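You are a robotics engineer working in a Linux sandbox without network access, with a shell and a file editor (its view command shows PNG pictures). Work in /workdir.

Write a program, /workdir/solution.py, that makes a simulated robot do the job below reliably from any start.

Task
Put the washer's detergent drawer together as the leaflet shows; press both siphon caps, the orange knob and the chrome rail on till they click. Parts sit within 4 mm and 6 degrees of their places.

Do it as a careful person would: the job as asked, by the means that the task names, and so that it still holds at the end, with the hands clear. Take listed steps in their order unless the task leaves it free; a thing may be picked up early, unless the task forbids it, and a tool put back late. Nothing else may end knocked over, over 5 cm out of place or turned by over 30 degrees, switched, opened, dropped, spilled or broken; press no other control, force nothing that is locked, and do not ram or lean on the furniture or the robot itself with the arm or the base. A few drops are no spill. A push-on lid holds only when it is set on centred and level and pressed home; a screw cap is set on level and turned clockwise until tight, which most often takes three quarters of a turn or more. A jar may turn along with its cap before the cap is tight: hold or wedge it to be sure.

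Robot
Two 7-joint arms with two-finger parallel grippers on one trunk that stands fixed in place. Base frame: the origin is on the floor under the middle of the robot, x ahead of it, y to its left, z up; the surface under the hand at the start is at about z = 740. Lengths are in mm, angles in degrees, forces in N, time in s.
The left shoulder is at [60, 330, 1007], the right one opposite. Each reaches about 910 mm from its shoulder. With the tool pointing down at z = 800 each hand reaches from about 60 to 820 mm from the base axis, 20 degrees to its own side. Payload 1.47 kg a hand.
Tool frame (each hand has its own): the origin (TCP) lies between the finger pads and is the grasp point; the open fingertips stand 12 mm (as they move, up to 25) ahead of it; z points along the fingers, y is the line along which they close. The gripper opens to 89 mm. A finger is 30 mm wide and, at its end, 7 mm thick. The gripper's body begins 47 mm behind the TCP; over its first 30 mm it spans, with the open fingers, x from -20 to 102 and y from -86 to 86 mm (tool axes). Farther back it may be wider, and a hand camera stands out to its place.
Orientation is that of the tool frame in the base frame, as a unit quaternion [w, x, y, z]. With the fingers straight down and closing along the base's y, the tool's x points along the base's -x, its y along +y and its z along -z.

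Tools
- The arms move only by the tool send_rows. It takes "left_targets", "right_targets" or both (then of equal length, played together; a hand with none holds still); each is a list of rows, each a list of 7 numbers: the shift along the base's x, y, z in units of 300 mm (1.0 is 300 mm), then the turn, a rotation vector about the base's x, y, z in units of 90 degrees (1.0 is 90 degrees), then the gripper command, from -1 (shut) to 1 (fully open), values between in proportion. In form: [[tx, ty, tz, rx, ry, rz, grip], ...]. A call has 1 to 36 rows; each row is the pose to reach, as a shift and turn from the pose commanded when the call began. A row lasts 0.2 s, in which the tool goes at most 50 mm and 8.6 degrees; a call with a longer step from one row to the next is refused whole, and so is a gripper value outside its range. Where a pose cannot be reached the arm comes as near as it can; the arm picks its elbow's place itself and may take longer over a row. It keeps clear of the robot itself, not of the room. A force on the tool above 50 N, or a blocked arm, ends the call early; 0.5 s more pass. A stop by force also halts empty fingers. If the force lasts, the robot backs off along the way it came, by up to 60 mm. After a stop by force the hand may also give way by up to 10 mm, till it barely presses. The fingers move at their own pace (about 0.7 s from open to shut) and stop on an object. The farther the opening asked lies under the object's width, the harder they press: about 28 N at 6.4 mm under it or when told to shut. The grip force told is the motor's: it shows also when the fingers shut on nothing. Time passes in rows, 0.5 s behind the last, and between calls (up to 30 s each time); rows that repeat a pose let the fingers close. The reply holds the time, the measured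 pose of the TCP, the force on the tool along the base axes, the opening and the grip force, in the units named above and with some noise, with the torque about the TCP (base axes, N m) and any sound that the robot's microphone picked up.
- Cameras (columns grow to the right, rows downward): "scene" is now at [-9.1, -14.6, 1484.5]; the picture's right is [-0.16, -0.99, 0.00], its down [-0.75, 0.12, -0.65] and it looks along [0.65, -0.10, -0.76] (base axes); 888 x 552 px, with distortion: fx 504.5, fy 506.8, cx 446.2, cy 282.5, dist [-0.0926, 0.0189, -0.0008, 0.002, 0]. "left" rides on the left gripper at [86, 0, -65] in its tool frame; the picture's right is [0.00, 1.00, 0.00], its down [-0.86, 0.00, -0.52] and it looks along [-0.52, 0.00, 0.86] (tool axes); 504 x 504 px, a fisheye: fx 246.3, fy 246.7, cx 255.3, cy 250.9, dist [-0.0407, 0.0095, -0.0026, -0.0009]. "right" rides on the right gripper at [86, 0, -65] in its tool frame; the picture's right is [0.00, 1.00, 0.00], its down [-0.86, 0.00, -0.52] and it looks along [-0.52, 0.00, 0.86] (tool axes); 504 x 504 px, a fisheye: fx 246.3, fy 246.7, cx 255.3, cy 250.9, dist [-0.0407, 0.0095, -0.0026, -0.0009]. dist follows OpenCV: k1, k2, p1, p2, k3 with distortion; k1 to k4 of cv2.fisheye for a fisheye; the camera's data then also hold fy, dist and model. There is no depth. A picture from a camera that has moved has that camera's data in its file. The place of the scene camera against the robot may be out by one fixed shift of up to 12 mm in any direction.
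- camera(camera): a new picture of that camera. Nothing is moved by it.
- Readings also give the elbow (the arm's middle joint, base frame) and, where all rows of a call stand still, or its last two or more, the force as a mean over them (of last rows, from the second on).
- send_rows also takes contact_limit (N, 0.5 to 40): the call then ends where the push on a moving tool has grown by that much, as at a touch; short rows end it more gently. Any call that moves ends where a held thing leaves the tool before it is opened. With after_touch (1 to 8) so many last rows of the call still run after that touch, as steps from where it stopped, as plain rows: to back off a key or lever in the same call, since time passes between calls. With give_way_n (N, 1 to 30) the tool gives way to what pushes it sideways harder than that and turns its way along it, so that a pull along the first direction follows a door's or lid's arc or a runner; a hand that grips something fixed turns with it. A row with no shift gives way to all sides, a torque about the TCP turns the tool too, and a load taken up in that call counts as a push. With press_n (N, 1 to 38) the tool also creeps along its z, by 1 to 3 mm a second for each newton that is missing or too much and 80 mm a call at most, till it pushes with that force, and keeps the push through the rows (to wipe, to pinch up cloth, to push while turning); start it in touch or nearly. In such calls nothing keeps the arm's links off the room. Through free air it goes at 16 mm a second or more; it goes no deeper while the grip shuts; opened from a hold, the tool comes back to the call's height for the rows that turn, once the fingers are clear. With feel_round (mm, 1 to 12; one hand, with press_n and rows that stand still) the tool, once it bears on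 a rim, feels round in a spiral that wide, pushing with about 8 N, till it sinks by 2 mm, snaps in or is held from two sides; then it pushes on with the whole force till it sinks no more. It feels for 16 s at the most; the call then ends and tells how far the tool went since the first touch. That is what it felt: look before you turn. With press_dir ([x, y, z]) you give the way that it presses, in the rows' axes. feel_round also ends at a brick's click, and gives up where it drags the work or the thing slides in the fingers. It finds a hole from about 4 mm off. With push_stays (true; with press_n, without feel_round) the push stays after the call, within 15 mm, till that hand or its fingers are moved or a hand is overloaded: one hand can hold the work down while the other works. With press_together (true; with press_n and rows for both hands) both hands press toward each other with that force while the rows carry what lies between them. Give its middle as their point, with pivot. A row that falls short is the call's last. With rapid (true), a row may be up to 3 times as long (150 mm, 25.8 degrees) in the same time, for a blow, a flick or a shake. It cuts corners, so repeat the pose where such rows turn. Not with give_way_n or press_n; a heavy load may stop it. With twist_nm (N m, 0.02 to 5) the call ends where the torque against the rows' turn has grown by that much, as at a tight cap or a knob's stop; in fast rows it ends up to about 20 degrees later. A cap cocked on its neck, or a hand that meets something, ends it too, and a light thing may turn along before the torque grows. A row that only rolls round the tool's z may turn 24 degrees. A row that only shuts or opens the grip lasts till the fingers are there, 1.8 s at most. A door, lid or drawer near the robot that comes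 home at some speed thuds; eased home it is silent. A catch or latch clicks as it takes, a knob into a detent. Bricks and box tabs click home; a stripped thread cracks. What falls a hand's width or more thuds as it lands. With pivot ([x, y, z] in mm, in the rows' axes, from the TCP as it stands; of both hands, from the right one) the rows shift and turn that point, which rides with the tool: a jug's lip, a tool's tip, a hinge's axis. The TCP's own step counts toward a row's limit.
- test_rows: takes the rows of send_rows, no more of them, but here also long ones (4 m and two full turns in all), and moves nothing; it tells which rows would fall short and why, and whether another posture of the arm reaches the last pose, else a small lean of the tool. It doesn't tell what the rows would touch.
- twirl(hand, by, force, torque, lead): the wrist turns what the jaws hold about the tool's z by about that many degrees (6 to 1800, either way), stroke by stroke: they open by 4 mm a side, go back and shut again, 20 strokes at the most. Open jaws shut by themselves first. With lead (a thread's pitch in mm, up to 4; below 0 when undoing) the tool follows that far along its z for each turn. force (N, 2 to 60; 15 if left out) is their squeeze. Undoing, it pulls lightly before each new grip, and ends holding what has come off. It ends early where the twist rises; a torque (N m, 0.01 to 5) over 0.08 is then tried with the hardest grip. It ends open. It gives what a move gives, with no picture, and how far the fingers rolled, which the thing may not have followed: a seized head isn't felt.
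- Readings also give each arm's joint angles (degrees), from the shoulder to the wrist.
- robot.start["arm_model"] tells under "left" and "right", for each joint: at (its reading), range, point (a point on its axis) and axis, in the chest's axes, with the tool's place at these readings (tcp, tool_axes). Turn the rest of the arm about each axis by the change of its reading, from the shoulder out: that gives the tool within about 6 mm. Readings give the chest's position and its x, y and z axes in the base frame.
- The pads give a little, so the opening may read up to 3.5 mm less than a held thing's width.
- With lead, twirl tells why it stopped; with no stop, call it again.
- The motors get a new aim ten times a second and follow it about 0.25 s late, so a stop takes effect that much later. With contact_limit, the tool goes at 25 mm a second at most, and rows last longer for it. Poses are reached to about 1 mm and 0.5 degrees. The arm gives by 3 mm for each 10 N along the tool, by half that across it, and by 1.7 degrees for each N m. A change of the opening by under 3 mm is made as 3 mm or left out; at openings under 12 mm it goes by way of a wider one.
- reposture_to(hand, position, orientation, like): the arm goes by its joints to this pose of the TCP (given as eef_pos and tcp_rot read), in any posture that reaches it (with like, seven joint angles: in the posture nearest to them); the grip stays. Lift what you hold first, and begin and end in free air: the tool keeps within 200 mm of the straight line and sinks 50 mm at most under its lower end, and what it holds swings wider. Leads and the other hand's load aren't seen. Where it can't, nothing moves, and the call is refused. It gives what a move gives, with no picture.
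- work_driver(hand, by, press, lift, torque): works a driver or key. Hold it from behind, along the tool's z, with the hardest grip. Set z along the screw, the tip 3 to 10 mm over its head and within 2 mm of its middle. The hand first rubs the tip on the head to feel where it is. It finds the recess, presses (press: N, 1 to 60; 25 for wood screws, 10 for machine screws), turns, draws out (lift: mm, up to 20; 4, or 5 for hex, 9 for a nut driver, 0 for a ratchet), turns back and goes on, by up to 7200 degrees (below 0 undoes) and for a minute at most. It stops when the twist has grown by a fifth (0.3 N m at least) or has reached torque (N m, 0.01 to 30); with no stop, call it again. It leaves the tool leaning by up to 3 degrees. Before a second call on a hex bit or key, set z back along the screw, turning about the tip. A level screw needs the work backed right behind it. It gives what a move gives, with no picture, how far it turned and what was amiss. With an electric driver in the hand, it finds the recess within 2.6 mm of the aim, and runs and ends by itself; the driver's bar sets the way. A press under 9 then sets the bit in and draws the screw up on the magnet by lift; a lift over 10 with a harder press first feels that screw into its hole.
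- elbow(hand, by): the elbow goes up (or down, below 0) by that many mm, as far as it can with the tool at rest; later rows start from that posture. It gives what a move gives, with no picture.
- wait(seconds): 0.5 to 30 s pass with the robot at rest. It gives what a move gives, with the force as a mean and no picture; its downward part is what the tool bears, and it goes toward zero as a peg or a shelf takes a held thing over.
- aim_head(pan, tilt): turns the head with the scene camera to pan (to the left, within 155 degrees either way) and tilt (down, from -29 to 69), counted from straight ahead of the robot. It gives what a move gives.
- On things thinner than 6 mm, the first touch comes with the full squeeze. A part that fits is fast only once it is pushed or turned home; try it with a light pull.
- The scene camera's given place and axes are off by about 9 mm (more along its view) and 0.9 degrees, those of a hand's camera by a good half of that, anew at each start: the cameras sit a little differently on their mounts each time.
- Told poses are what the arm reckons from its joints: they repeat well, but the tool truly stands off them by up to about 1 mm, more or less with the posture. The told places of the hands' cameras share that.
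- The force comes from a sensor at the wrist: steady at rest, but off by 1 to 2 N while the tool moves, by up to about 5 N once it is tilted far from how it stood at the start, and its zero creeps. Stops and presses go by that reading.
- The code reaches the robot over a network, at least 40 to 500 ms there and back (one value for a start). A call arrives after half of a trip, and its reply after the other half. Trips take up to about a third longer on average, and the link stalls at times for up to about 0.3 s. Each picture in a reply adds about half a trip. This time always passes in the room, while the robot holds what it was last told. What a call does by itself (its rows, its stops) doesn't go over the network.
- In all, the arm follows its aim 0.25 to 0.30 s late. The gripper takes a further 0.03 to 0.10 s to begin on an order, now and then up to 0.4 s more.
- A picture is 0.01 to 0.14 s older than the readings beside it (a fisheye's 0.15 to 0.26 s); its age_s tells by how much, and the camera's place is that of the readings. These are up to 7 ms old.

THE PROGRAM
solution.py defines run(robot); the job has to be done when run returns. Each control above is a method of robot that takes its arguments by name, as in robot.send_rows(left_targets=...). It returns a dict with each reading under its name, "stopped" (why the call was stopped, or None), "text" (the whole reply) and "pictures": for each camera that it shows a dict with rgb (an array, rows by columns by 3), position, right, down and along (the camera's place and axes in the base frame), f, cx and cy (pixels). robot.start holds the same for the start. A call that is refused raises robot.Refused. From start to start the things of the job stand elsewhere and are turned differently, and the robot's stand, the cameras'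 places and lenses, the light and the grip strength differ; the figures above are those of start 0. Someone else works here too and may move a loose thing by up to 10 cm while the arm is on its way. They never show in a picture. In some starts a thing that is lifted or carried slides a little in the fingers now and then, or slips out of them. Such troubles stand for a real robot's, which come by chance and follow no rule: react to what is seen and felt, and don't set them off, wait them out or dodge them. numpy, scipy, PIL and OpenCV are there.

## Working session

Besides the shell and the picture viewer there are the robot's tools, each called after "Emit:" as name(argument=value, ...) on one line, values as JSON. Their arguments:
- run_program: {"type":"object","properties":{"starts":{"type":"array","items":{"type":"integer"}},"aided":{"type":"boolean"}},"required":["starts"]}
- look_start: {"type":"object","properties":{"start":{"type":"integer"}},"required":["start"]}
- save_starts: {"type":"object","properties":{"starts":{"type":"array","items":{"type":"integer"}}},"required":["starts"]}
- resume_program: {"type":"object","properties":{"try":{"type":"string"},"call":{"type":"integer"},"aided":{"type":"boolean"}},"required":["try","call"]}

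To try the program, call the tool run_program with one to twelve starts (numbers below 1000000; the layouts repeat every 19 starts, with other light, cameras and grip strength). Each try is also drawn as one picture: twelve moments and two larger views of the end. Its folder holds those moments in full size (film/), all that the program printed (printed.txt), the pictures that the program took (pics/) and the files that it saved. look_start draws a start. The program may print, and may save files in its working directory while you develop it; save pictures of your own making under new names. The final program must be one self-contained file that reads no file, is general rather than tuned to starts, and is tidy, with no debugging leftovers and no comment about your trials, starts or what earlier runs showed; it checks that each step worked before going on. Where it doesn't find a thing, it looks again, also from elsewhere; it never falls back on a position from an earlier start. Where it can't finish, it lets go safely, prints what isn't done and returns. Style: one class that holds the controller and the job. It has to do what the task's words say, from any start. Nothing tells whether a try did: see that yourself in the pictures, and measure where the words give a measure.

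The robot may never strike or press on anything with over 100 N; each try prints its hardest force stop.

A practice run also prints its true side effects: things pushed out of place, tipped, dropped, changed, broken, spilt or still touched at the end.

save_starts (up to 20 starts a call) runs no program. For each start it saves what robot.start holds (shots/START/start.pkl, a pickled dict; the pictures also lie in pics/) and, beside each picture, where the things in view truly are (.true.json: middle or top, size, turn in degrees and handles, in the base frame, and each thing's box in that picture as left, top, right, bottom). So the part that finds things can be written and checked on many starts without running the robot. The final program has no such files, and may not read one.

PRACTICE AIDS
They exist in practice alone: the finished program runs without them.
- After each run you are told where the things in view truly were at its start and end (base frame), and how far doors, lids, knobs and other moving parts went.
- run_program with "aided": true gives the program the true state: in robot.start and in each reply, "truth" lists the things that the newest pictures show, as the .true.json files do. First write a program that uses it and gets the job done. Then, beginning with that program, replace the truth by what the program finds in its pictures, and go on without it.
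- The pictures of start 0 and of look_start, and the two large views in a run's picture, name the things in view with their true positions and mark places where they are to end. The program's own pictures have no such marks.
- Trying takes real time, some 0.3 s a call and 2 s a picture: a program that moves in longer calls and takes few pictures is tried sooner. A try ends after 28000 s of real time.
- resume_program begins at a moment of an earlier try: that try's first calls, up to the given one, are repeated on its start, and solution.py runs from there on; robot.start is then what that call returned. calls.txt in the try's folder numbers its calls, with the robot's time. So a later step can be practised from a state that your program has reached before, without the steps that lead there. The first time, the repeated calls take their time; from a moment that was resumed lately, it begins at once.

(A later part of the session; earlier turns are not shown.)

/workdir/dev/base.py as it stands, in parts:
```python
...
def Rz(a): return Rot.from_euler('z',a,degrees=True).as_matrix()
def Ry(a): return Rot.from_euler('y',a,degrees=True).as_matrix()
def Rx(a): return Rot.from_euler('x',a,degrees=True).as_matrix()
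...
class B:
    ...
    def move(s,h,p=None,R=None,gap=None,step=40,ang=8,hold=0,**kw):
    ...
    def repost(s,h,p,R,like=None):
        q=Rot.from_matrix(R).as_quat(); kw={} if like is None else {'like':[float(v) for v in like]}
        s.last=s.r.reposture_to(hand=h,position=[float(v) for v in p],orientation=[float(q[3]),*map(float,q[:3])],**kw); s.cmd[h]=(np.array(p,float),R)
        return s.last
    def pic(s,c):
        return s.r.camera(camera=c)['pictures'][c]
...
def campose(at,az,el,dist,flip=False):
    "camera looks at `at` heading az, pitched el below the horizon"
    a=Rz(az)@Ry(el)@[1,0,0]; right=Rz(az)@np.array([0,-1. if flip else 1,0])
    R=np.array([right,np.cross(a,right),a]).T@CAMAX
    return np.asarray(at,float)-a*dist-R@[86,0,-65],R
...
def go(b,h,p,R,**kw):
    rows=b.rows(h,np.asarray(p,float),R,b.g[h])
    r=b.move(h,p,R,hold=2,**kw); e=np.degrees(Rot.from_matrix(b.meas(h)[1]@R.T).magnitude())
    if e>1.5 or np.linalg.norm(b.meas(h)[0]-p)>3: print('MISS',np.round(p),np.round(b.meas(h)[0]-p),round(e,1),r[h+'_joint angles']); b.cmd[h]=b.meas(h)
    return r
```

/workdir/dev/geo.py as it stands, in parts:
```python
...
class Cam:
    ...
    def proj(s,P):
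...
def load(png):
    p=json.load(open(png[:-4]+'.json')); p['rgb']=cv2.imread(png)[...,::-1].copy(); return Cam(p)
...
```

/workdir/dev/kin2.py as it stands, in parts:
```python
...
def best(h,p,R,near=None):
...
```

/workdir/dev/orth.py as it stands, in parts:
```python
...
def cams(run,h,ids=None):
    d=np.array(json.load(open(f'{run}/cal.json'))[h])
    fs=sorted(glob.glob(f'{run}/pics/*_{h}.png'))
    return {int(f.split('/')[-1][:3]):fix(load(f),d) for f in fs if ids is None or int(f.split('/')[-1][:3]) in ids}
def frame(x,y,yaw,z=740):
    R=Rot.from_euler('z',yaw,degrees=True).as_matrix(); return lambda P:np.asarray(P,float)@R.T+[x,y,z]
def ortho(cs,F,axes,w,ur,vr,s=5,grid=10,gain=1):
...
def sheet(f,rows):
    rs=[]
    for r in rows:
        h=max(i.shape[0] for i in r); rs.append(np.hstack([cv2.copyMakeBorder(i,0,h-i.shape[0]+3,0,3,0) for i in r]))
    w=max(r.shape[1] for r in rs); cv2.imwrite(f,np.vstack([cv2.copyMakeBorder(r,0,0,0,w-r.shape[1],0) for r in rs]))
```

View /tmp/a.png

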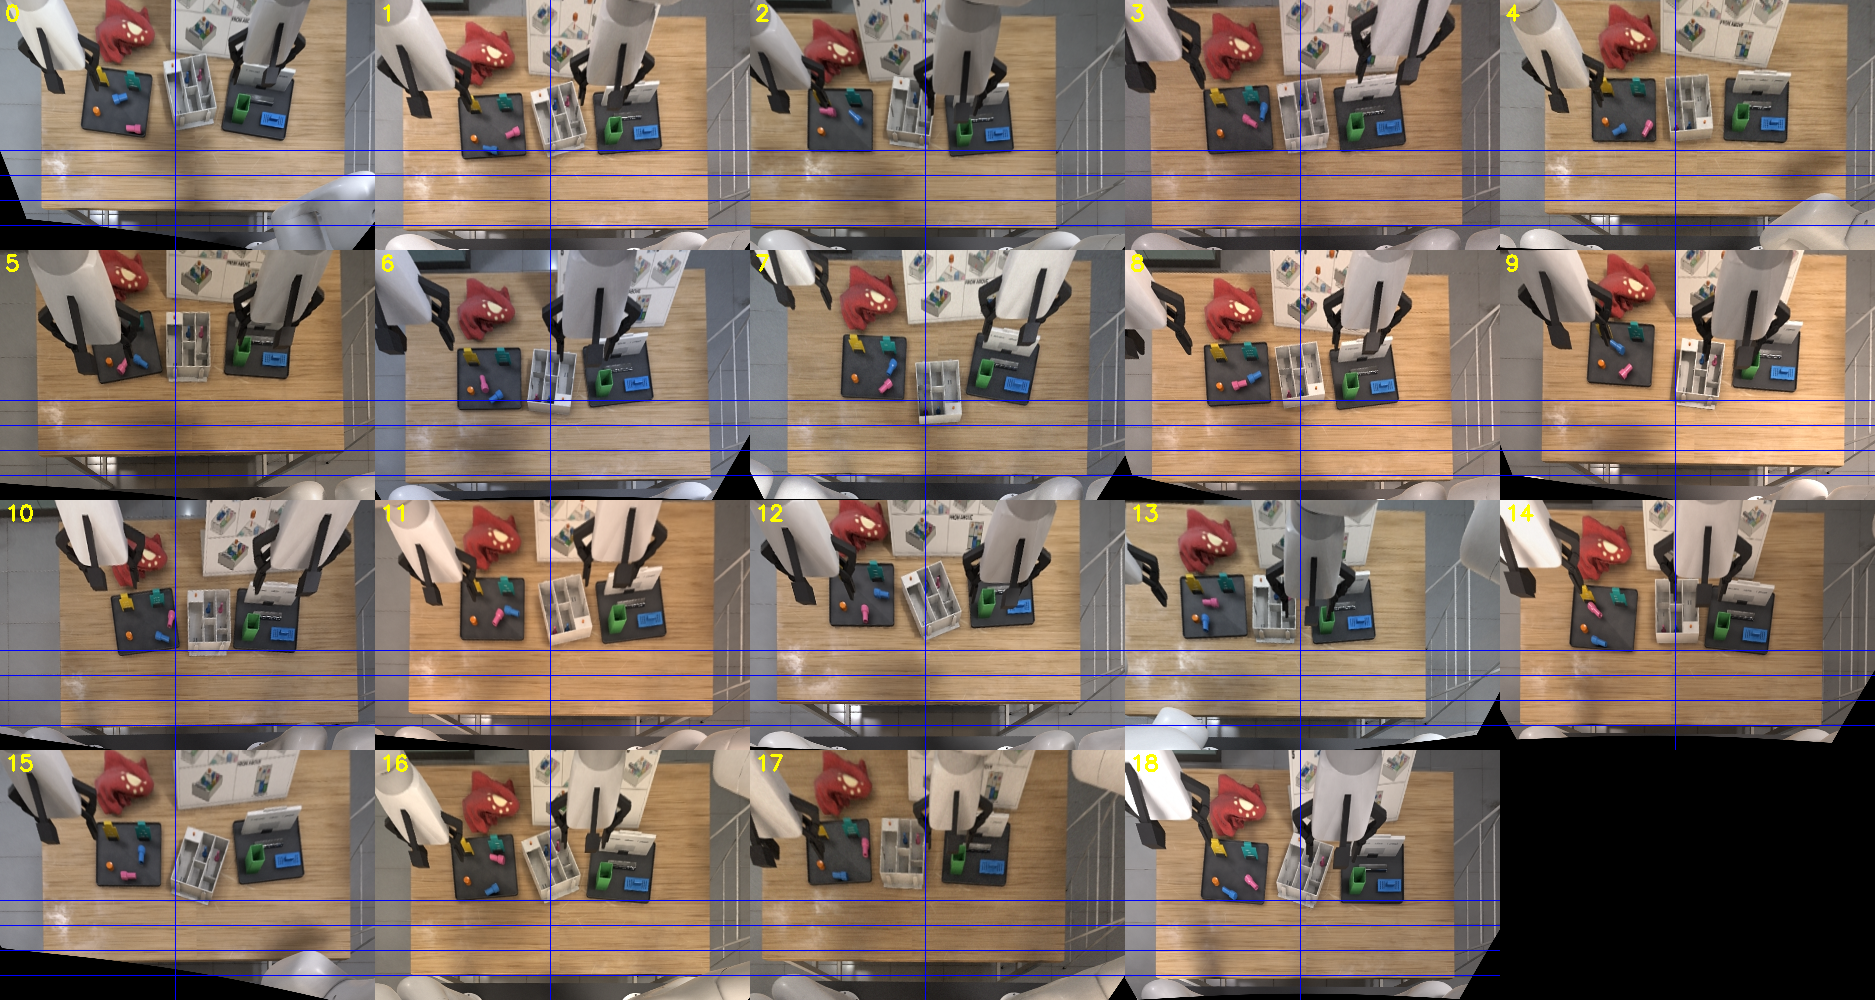

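```bash
cd /workdir
cat >> dev/base.py <<'E'
def T(head=0,pitch=0,roll=0):
    "camera side towards heading; pitch>0 leans the fingers towards the camera side"
    return Rz(head)@Rx(roll)@Ry(-pitch)@np.diag([1.,-1,-1])
def extra(r):
    keep=[l for l in r['text'].split('\n') if not any(l.startswith(k) for k in('time','left_','right_','chest','head pan','left joints','right joints'))]
    return ' | '.join(keep)
def rep(b,h,tag):
    r=b.last; print(tag,r['time'],r[h+'_eef_pos'],'F',r[h+'_force'],'gap',r[h+'_finger_gap'],r[h+'_gripper_force'],extra(r))
def home(b):
    for h,y in (('left',330),('right',-300)):
        p=np.array([450,y,1020.]); b.move(h,p); b.repost(h,p,T(),kin2.best(h,p,T()))
E
cat > solution.py <<'E'
import sys; sys.path.insert(0,'/workdir/dev')
from base import *
def run(robot):
    b=B(robot); home(b); h='right'
    go(b,h,[400,-100,790],T(0))
    for g in (89,70,46,26,12,0):
        b.move(h,[400,-100,775],gap=g,hold=3)
        b.move(h,[400,-100,745],step=1.5,contact_limit=3); rep(b,h,f'touch {g}')
        b.last=robot.wait(seconds=.5); rep(b,h,'  rest')
        b.move(h,[400,-100,790])
    go(b,h,[400,-60,900],T(0))
    p,R=campose([400,-60,930],-90,10,250); print(p,kin2.best('left',p,R))
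    go(b,'left',p,R)
    for hd in (0,-90,90):
      go(b,h,[400,-60,900],T(hd))
      for g in (89,46,0) if hd!=90 else (26,):
        b.move(h,gap=g,hold=4); b.pic('left'); b.pic('right'); rep(b,h,'pic')
    go(b,'left',[450,330,1020],T())
    S=np.array([586.67,-96.72,740]); c=S+Rz(-96)@[3,-7.3,0]
    go(b,h,c+[0,0,130],T(-96),gap=30)
    b.move(h,c+[0,0,55],contact_limit=8); rep(b,h,'down')
    b.move(h,gap=0,hold=3); rep(b,h,'shut')
    b.move(h,c+[0,0,85],hold=2); rep(b,h,'up')
    b.move(h,[400,-50,825],step=25); b.move(h,[403,-7.3,825],T(0),ang=6,hold=2); rep(b,h,'there')
    b.move(h,[403,-7.3,790],contact_limit=5); rep(b,h,'set')
    b.move(h,gap=30,hold=2); b.move(h,[403,-7.3,920],hold=2); b.pic(h)
E
```

```text
(no output)
```

Emit:
run_program(starts=[9], aided=true)

```text
start 9: the program ran to its end; ended at 132 s after 66 calls; force stops 0; side effects: none; picture: runs/006_start9/film.png
truly, at the start (base frame, mm): detergent drawer shell middle [577.0, -95.0, 769.0], turned -96.0 degrees; liquid gate middle [727.0, 147.0, 775.0], turned -93.0 degrees; drawer divider middle [733.0, 267.0, 775.0], turned -93.0 degrees; prewash insert middle [611.0, -286.0, 773.0], turned -93.0 degrees; softener cover middle [603.0, -421.0, 756.0], turned -3.0 degrees; drawer front panel middle [740.0, -364.0, 782.0], turned -93.0 degrees; blue siphon cap middle [687.0, 222.0, 757.0], turned 55.0 degrees; pink siphon cap middle [594.0, 187.0, 757.0], turned -43.0 degrees; release knob middle [624.0, 282.0, 752.0], turned -93.0 degrees; chrome grip rail middle [676.0, -360.0, 751.0], turned -93.0 degrees; drawer insert tray middle [670.0, 210.0, 749.0], turned -93.0 degrees
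truly, at the end (base frame, mm): detergent drawer shell middle [577.0, -95.0, 769.0], turned -96.0 degrees; liquid gate middle [727.0, 147.0, 775.0], turned -93.0 degrees; drawer divider middle [733.0, 267.0, 775.0], turned -93.0 degrees; prewash insert middle [611.0, -286.0, 773.0], turned -93.0 degrees; softener cover middle [603.0, -421.0, 756.0], turned -3.0 degrees; drawer front panel middle [740.0, -364.0, 782.0], turned -93.0 degrees; blue siphon cap middle [687.0, 222.0, 757.0], turned 55.0 degrees; pink siphon cap middle [594.0, 187.0, 757.0], turned -43.0 degrees; release knob middle [624.0, 282.0, 752.0], turned -93.0 degrees; chrome grip rail middle [676.0, -360.0, 751.0], turned -93.0 degrees; drawer insert tray middle [670.0, 210.0, 749.0], turned -93.0 degrees
1 
stopped stopped in row 9 (right hand): the force on the tool changed by as much as was asked; the commanded pose now lies on the row's line, as far along as the tool got
touch 12 51.0 [400.0, -100.8, 765.2] F [0.0, -0.1, 0.8] gap 12.0 0.1 stopped in row 9 (right hand): the force on the tool changed by as much as was asked; the commanded pose now lies on the row's line, as far along as the tool got
  rest 52.4 [400.0, -100.8, 765.2] F [0.1, -0.1, 0.5] gap 12.0 0.0 
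stopped stopped in row 9 (right hand): the force on the tool changed by as much as was asked; the commanded pose now lies on the row's line, as far along as the tool got
touch 0 58.0 [399.7, -99.9, 764.2] F [0.3, 0.0, 0.5] gap 0.0 22.3 stopped in row 9 (right hand): the force on the tool changed by as much as was asked; the commanded pose now lies on the row's line, as far along as the tool got
  rest 59.4 [399.6, -99.9, 764.3] F [0.0, -0.1, 0.4] gap 0.0 22.3 
[400.          80.65417737 995.31756212] [  3.53052802 -19.97765059  11.47339184 142.80427589  62.24256343
  60.75645283  70.        ]
pic 70.6 [399.5, -59.9, 900.0] F [0.2, -0.3, 0.0] gap 88.9 0.1 
pic 74.2 [399.5, -59.9, 900.0] F [0.0, -0.2, 0.0] gap 46.0 0.1 
pic 77.9 [399.5, -59.9, 900.0] F [0.2, -0.2, 0.0] gap 0.0 22.9 
pic 85.5 [399.7, -59.7, 899.9] F [0.1, -0.1, 0.1] gap 88.9 0.1 
pic 89.1 [399.7, -59.7, 899.8] F [0.1, -0.2, 0.1] gap 46.0 0.2 
pic 92.7 [399.7, -59.7, 899.8] F [0.1, -0.2, 0.3] gap 0.0 22.5 
pic 102.1 [400.6, -59.9, 899.6] F [0.3, 0.0, 0.2] gap 26.0 0.0 
short , tilt: [-11.3, 49.9] 
MISS [579. -99. 870.] [-22.   6.   3.] 21.3 [-33.7, 80.6, 98.9, 99.7, -79.0, 97.1, -175.1]
short , tilt: [-11.3, 49.9] 
down 116.2 [566.2, -96.7, 840.8] F [0.0, -0.1, 0.4] gap 29.9 0.0 right hand out of reach, approached as far as the arm can: row 2 (row 2: joint 7 at its end (1 is at the shoulder); short by 20.0 mm and 0.0 degrees)
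shut 118.3 [566.2, -96.7, 840.5] F [0.2, -0.3, 0.1] gap 0.0 22.4 
short , tilt: [-11.3, 49.9] 
up 119.5 [570.5, -96.5, 833.5] F [0.1, -0.2, 0.3] gap 0.0 22.4 right hand out of reach, approached as far as the arm can: row 1 (row 1: joint 7 at its end (1 is at the shoulder); short by 12.0 mm and 1.0 degrees)
short , tilt: [-11.3, 49.9] 
there 124.2 [400.4, -40.9, 824.3] F [0.1, -0.2, 0.2] gap 0.0 22.7 right hand out of reach, approached as far as the arm can: row 5 (row 5: joint 7 at its end (1 is at the shoulder); short by 2.0 mm and 5.0 degrees)
set 127.2 [402.6, -8.0, 790.3] F [0.2, -0.2, 0.2] gap 0.0 22.5
```

```bash
cd /workdir/dev; grep -E "^touch|rest" ../runs/006_start9/printed.txt | cut -c1-90; cp ../runs/005_start9/cal.json ../runs/006_start9/; python3 -c "
from orth import *
C=cams('../runs/006_start9','left'); k=sorted(C)[1:]; print(k)
F=lambda P:np.asarray(P)+[399.7,-59.8,900]
sheet('/tmp/a.png',[[ortho([C[i]],F,'xz',y,(-90,110),(-30,150),3,10,gain=.6) for i,y in zip(k[:3],(50,30,10))],[ortho([C[i]],F,'xz',12,(-100,100),(-30,150),3,10,gain=.6) for i in k[3:6]]])
"
```

```text
touch 89 21.9 [400.0, -99.9, 752.2] F [0.2, -0.1, 0.4] gap 88.9 0.0 stopped in row 17 (rig
  rest 23.3 [400.0, -99.9, 752.2] F [0.1, -0.2, 0.2] gap 88.9 0.1 
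touch 70 29.7 [400.1, -99.9, 758.6] F [0.0, 0.0, 0.4] gap 69.9 0.2 stopped in row 13 (righ
  rest 31.2 [400.1, -99.9, 758.6] F [-0.1, -0.1, 0.2] gap 69.9 0.1 
touch 46 37.0 [399.8, -100.4, 763.3] F [0.0, 0.0, 0.3] gap 46.0 0.1 stopped in row 10 (rig
  rest 38.4 [399.8, -100.4, 763.4] F [0.2, 0.0, 0.3] gap 46.0 0.0 
touch 26 44.0 [400.3, -99.3, 765.0] F [0.2, -0.2, 0.4] gap 26.0 0.0 stopped in row 9 (righ
  rest 45.4 [400.2, -99.4, 765.0] F [0.1, -0.1, 0.4] gap 26.0 0.1 
touch 12 51.0 [400.0, -100.8, 765.2] F [0.0, -0.1, 0.8] gap 12.0 0.1 stopped in row 9 (rig
  rest 52.4 [400.0, -100.8, 765.2] F [0.1, -0.1, 0.5] gap 12.0 0.0 
touch 0 58.0 [399.7, -99.9, 764.2] F [0.3, 0.0, 0.5] gap 0.0 22.3 stopped in row 9 (right 
  rest 59.4 [399.6, -99.9, 764.3] F [0.0, -0.1, 0.4] gap 0.0 22.3 
[43, 47, 51, 56, 60, 63, 68]
```

View /tmp/a.png

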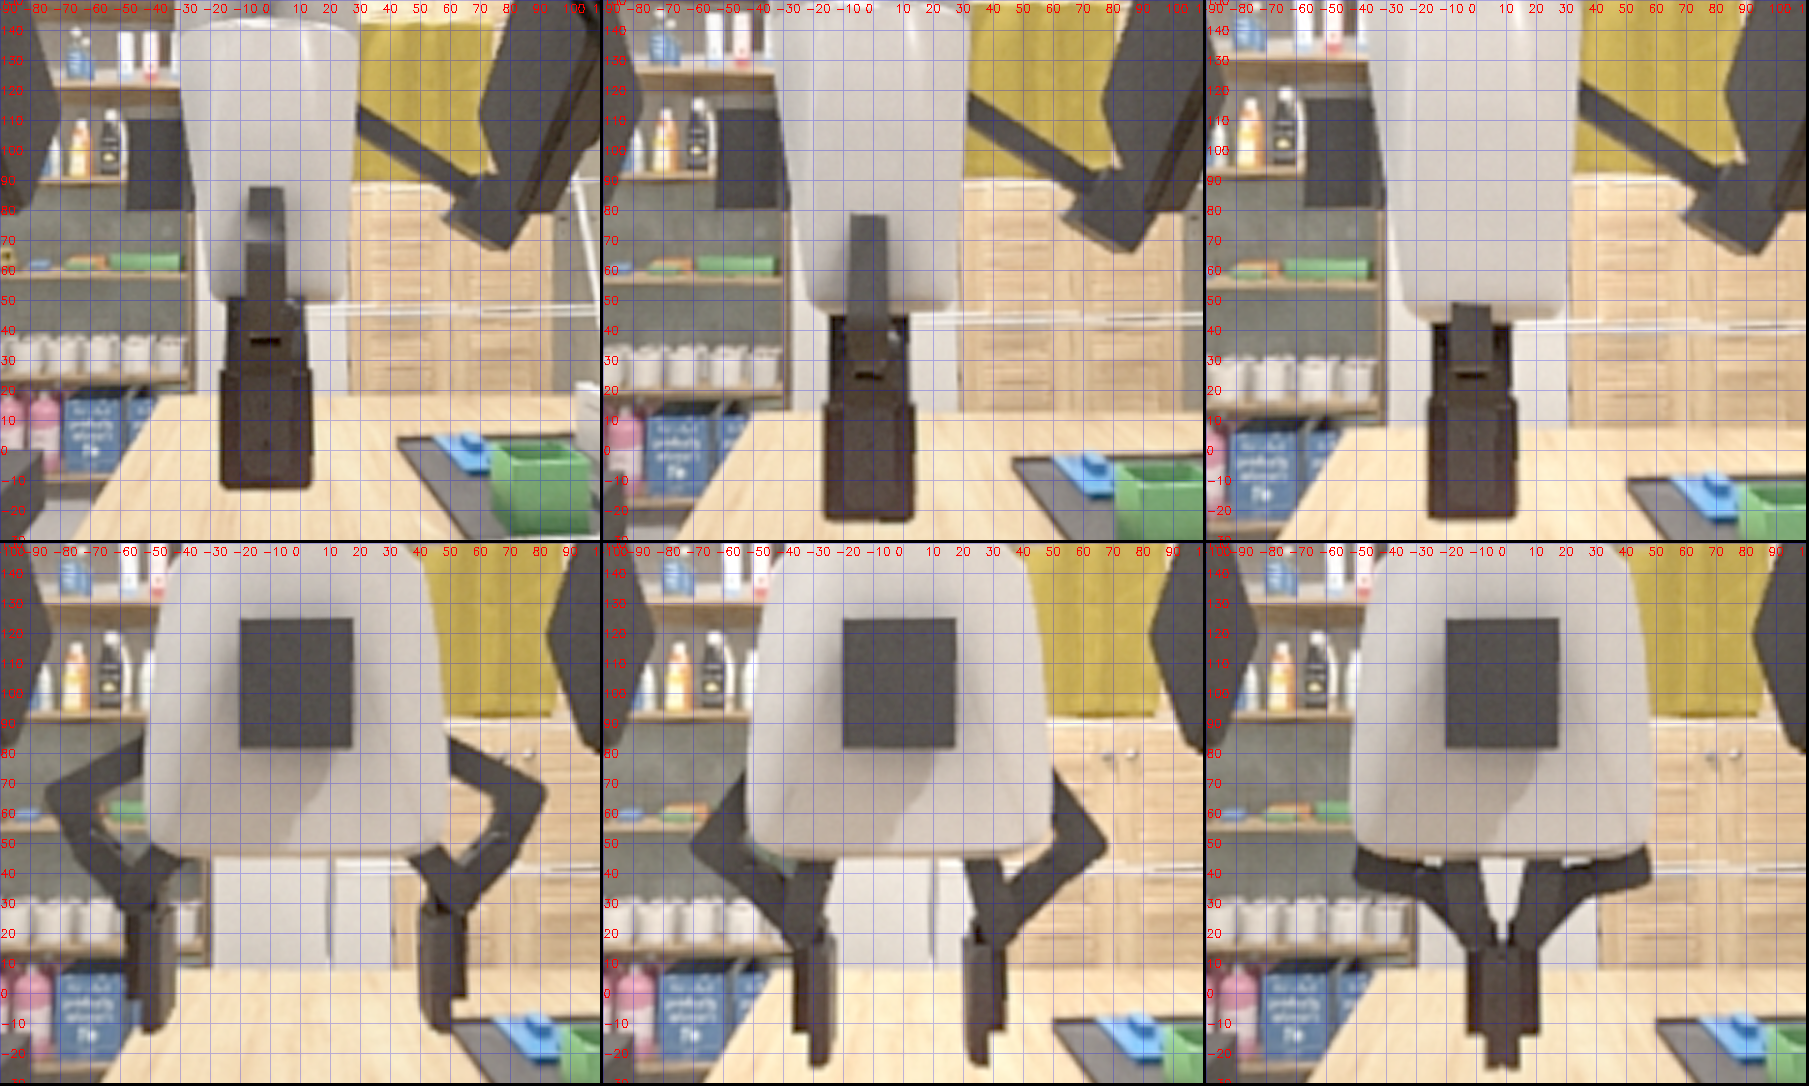

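```bash
cd /workdir/dev
python3 -c "
from orth import *
C=cams('../runs/005_start9','left'); g=lambda *a:[C[i] for i in a]
G=frame(727,147,-93,744); D=frame(733,267,-93,744)
r1=[ortho(g(102),G,'xz',-1.5,(-35,35),(-5,70),6,5),ortho(g(105),D,'xz',-1.5,(-35,35),(-5,70),6,5),ortho(g(102),G,'xz',-6,(-35,35),(-5,70),6,5),ortho(g(93,100,122),G,'xy',62,(-35,35),(-15,15),6,5)]
P=frame(594,187,-43,744);B=frame(687,222,55,744);K=frame(624,282,0,744)
r2=[ortho(g(88),P,'xy',13,(-35,35),(-35,35),6,5),ortho(g(90),B,'xy',13,(-35,35),(-35,35),6,5),ortho(g(86,110),K,'xy',15,(-20,20),(-20,20),6,5),ortho(g(93),G,'xy',46,(-35,35),(-15,15),6,5)]
sheet('/tmp/a.png',[r1,r2])
"
```

```text
(no output)
```

View /tmp/a.png

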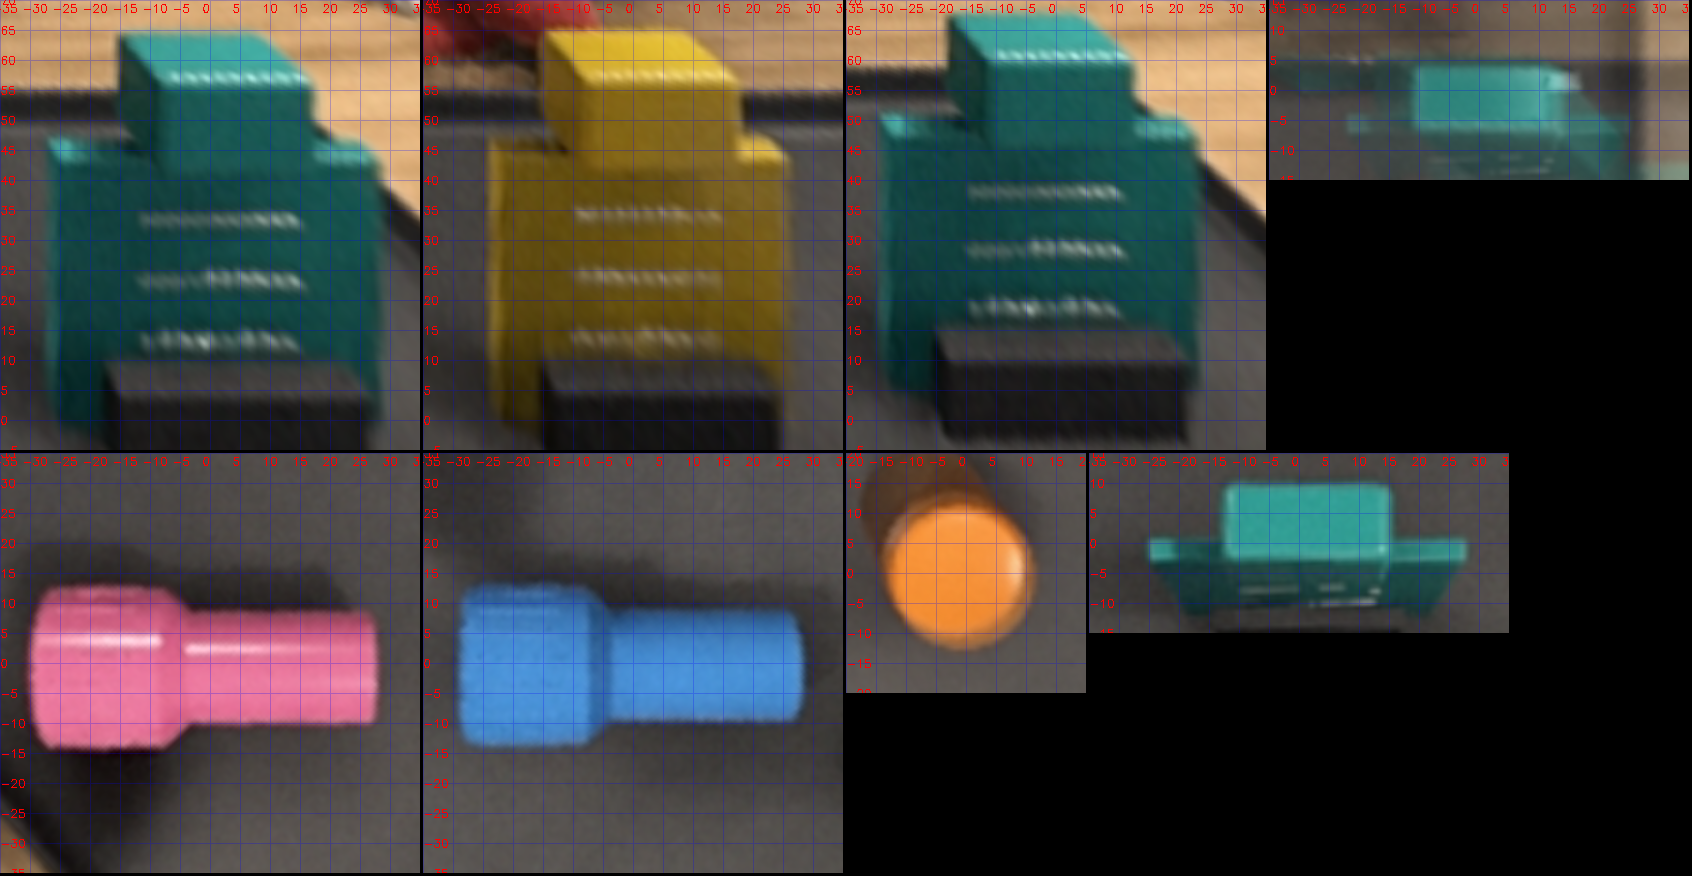

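```bash
cd /workdir/dev; cat > /tmp/col.py <<'E'
import sys; sys.path.insert(0,'/workdir/dev')
from geo import *
np.set_printoptions(suppress=True,precision=2,linewidth=170)
names={'liquid gate':172,'drawer divider':48,'prewash insert':115,'softener cover':210,'blue siphon cap':210,'pink siphon cap':335,'release knob':26}
D={n:[] for n in list(names)+['wood','tray','shell']}
def chroma(x):
    l=np.log(x.astype(float)+8); return np.stack([(l[...,0]-l[...,2])/2**.5,(2*l[...,1]-l[...,0]-l[...,2])/6**.5],-1)
for s in range(19):
  for cam in ('scene','left','right'):
    c=load(f'../shots/{s}/pics/000_{cam}.png'); T={t['name']:t for t in json.load(open(f'../shots/{s}/pics/000_{cam}.true.json'))['things']}
    X,Y=np.meshgrid(np.arange(310,450,5.),np.arange(-400,400,5.)); uv=c.proj(np.dstack([X,Y,X*0+740])).reshape(-1,2).round().astype(int)
    uv=uv[(uv>30).all(1)&(uv[:,0]<c.rgb.shape[1]-30)&(uv[:,1]<c.rgb.shape[0]-100)]
    px=c.rgb[uv[:,1],uv[:,0]]; w=np.median(chroma(px),0); D['wood'].append([*w,np.median(px.max(1))])
    hsv=cv2.cvtColor(c.rgb,cv2.COLOR_RGB2HSV_FULL).astype(float)
    for n,t in T.items():
        l,tp,r,b=[max(0,v) for v in t['box']]; sub=c.rgb[tp:b,l:r].reshape(-1,3); h=hsv[tp:b,l:r].reshape(-1,3)
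        if n in names:
            m=(abs((h[:,0]*360/256-names[n]+180)%360-180)<18)&(h[:,1]>(100 if names[n]>60 else 165))&(h[:,2]>50)
            if m.sum()>60: D[n].append([*(np.median(chroma(sub[m]),0)-w),np.median(sub[m].max(1))])
        elif n=='drawer insert tray' and cam!='right':
            m=(h[:,2]>35)&(h[:,2]<110)&(h[:,1]<80); D['tray'].append([*(np.median(chroma(sub[m]),0)-w),np.median(sub[m].max(1))])
        elif n=='detergent drawer shell':
            m=(h[:,2]>120)&(h[:,1]<65)
            if m.sum()>200: D['shell'].append([*(np.median(chroma(sub[m]),0)-w),np.median(sub[m].max(1))])
for n,v in D.items():
    v=np.array(v); print(n,len(v),'mean',v.mean(0),'sd',v.std(0),'min',v.min(0),'max',v.max(0))
E
python3 /tmp/col.py
```

```text
Traceback (most recent call last):
  File "/tmp/col.py", line 16, in <module>
    l,tp,r,b=[max(0,v) for v in t['box']]; sub=c.rgb[tp:b,l:r].reshape(-1,3); h=hsv[tp:b,l:r].reshape(-1,3)
                                ~^^^^^^^
KeyError: 'box'
```

```bash
cd /workdir/dev; sed -i "s/    for n,t in T.items():/    for n,t in T.items():\n        if 'box' not in t: continue/" /tmp/col.py; python3 /tmp/col.py
```

```text
liquid gate 52 mean [-0.95  0.35 96.42] sd [ 0.06  0.03 21.69] min [-1.08  0.26 62.  ] max [ -0.75   0.42 163.  ]
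drawer divider 51 mean [  0.63   0.34 157.84] sd [ 0.07  0.03 32.34] min [ 0.45  0.26 99.  ] max [  0.76   0.42 250.  ]
prewash insert 57 mean [ -0.33   0.41 103.09] sd [ 0.03  0.02 13.48] min [-0.38  0.36 75.  ] max [ -0.24   0.46 132.  ]
softener cover 56 mean [ -1.01   0.03 173.39] sd [ 0.06  0.02 28.21] min [ -1.1   0.  115. ] max [ -0.86   0.07 247.  ]
blue siphon cap 56 mean [ -0.93   0.01 158.52] sd [ 0.07  0.02 21.79] min [ -1.05  -0.04 118.  ] max [ -0.8    0.05 215.  ]
pink siphon cap 55 mean [ -0.07  -0.4  182.5 ] sd [ 0.02  0.02 24.12] min [ -0.1   -0.44 128.  ] max [ -0.01  -0.35 250.  ]
release knob 38 mean [  0.59   0.08 193.62] sd [ 0.06  0.02 28.48] min [  0.46   0.03 125.5 ] max [  0.73   0.15 251.5 ]
wood 57 mean [  0.33   0.03 184.08] sd [ 0.06  0.01 27.53] min [  0.18   0.01 131.  ] max [  0.44   0.06 254.  ]
tray 34 mean [-0.32 -0.04 70.18] sd [ 0.01  0.   10.05] min [-0.35 -0.05 49.  ] max [-0.27 -0.03 98.  ]
shell 57 mean [ -0.25  -0.03 165.89] sd [ 0.02  0.01 20.97] min [ -0.28  -0.06 139.  ] max [ -0.19  -0.01 254.  ]
```

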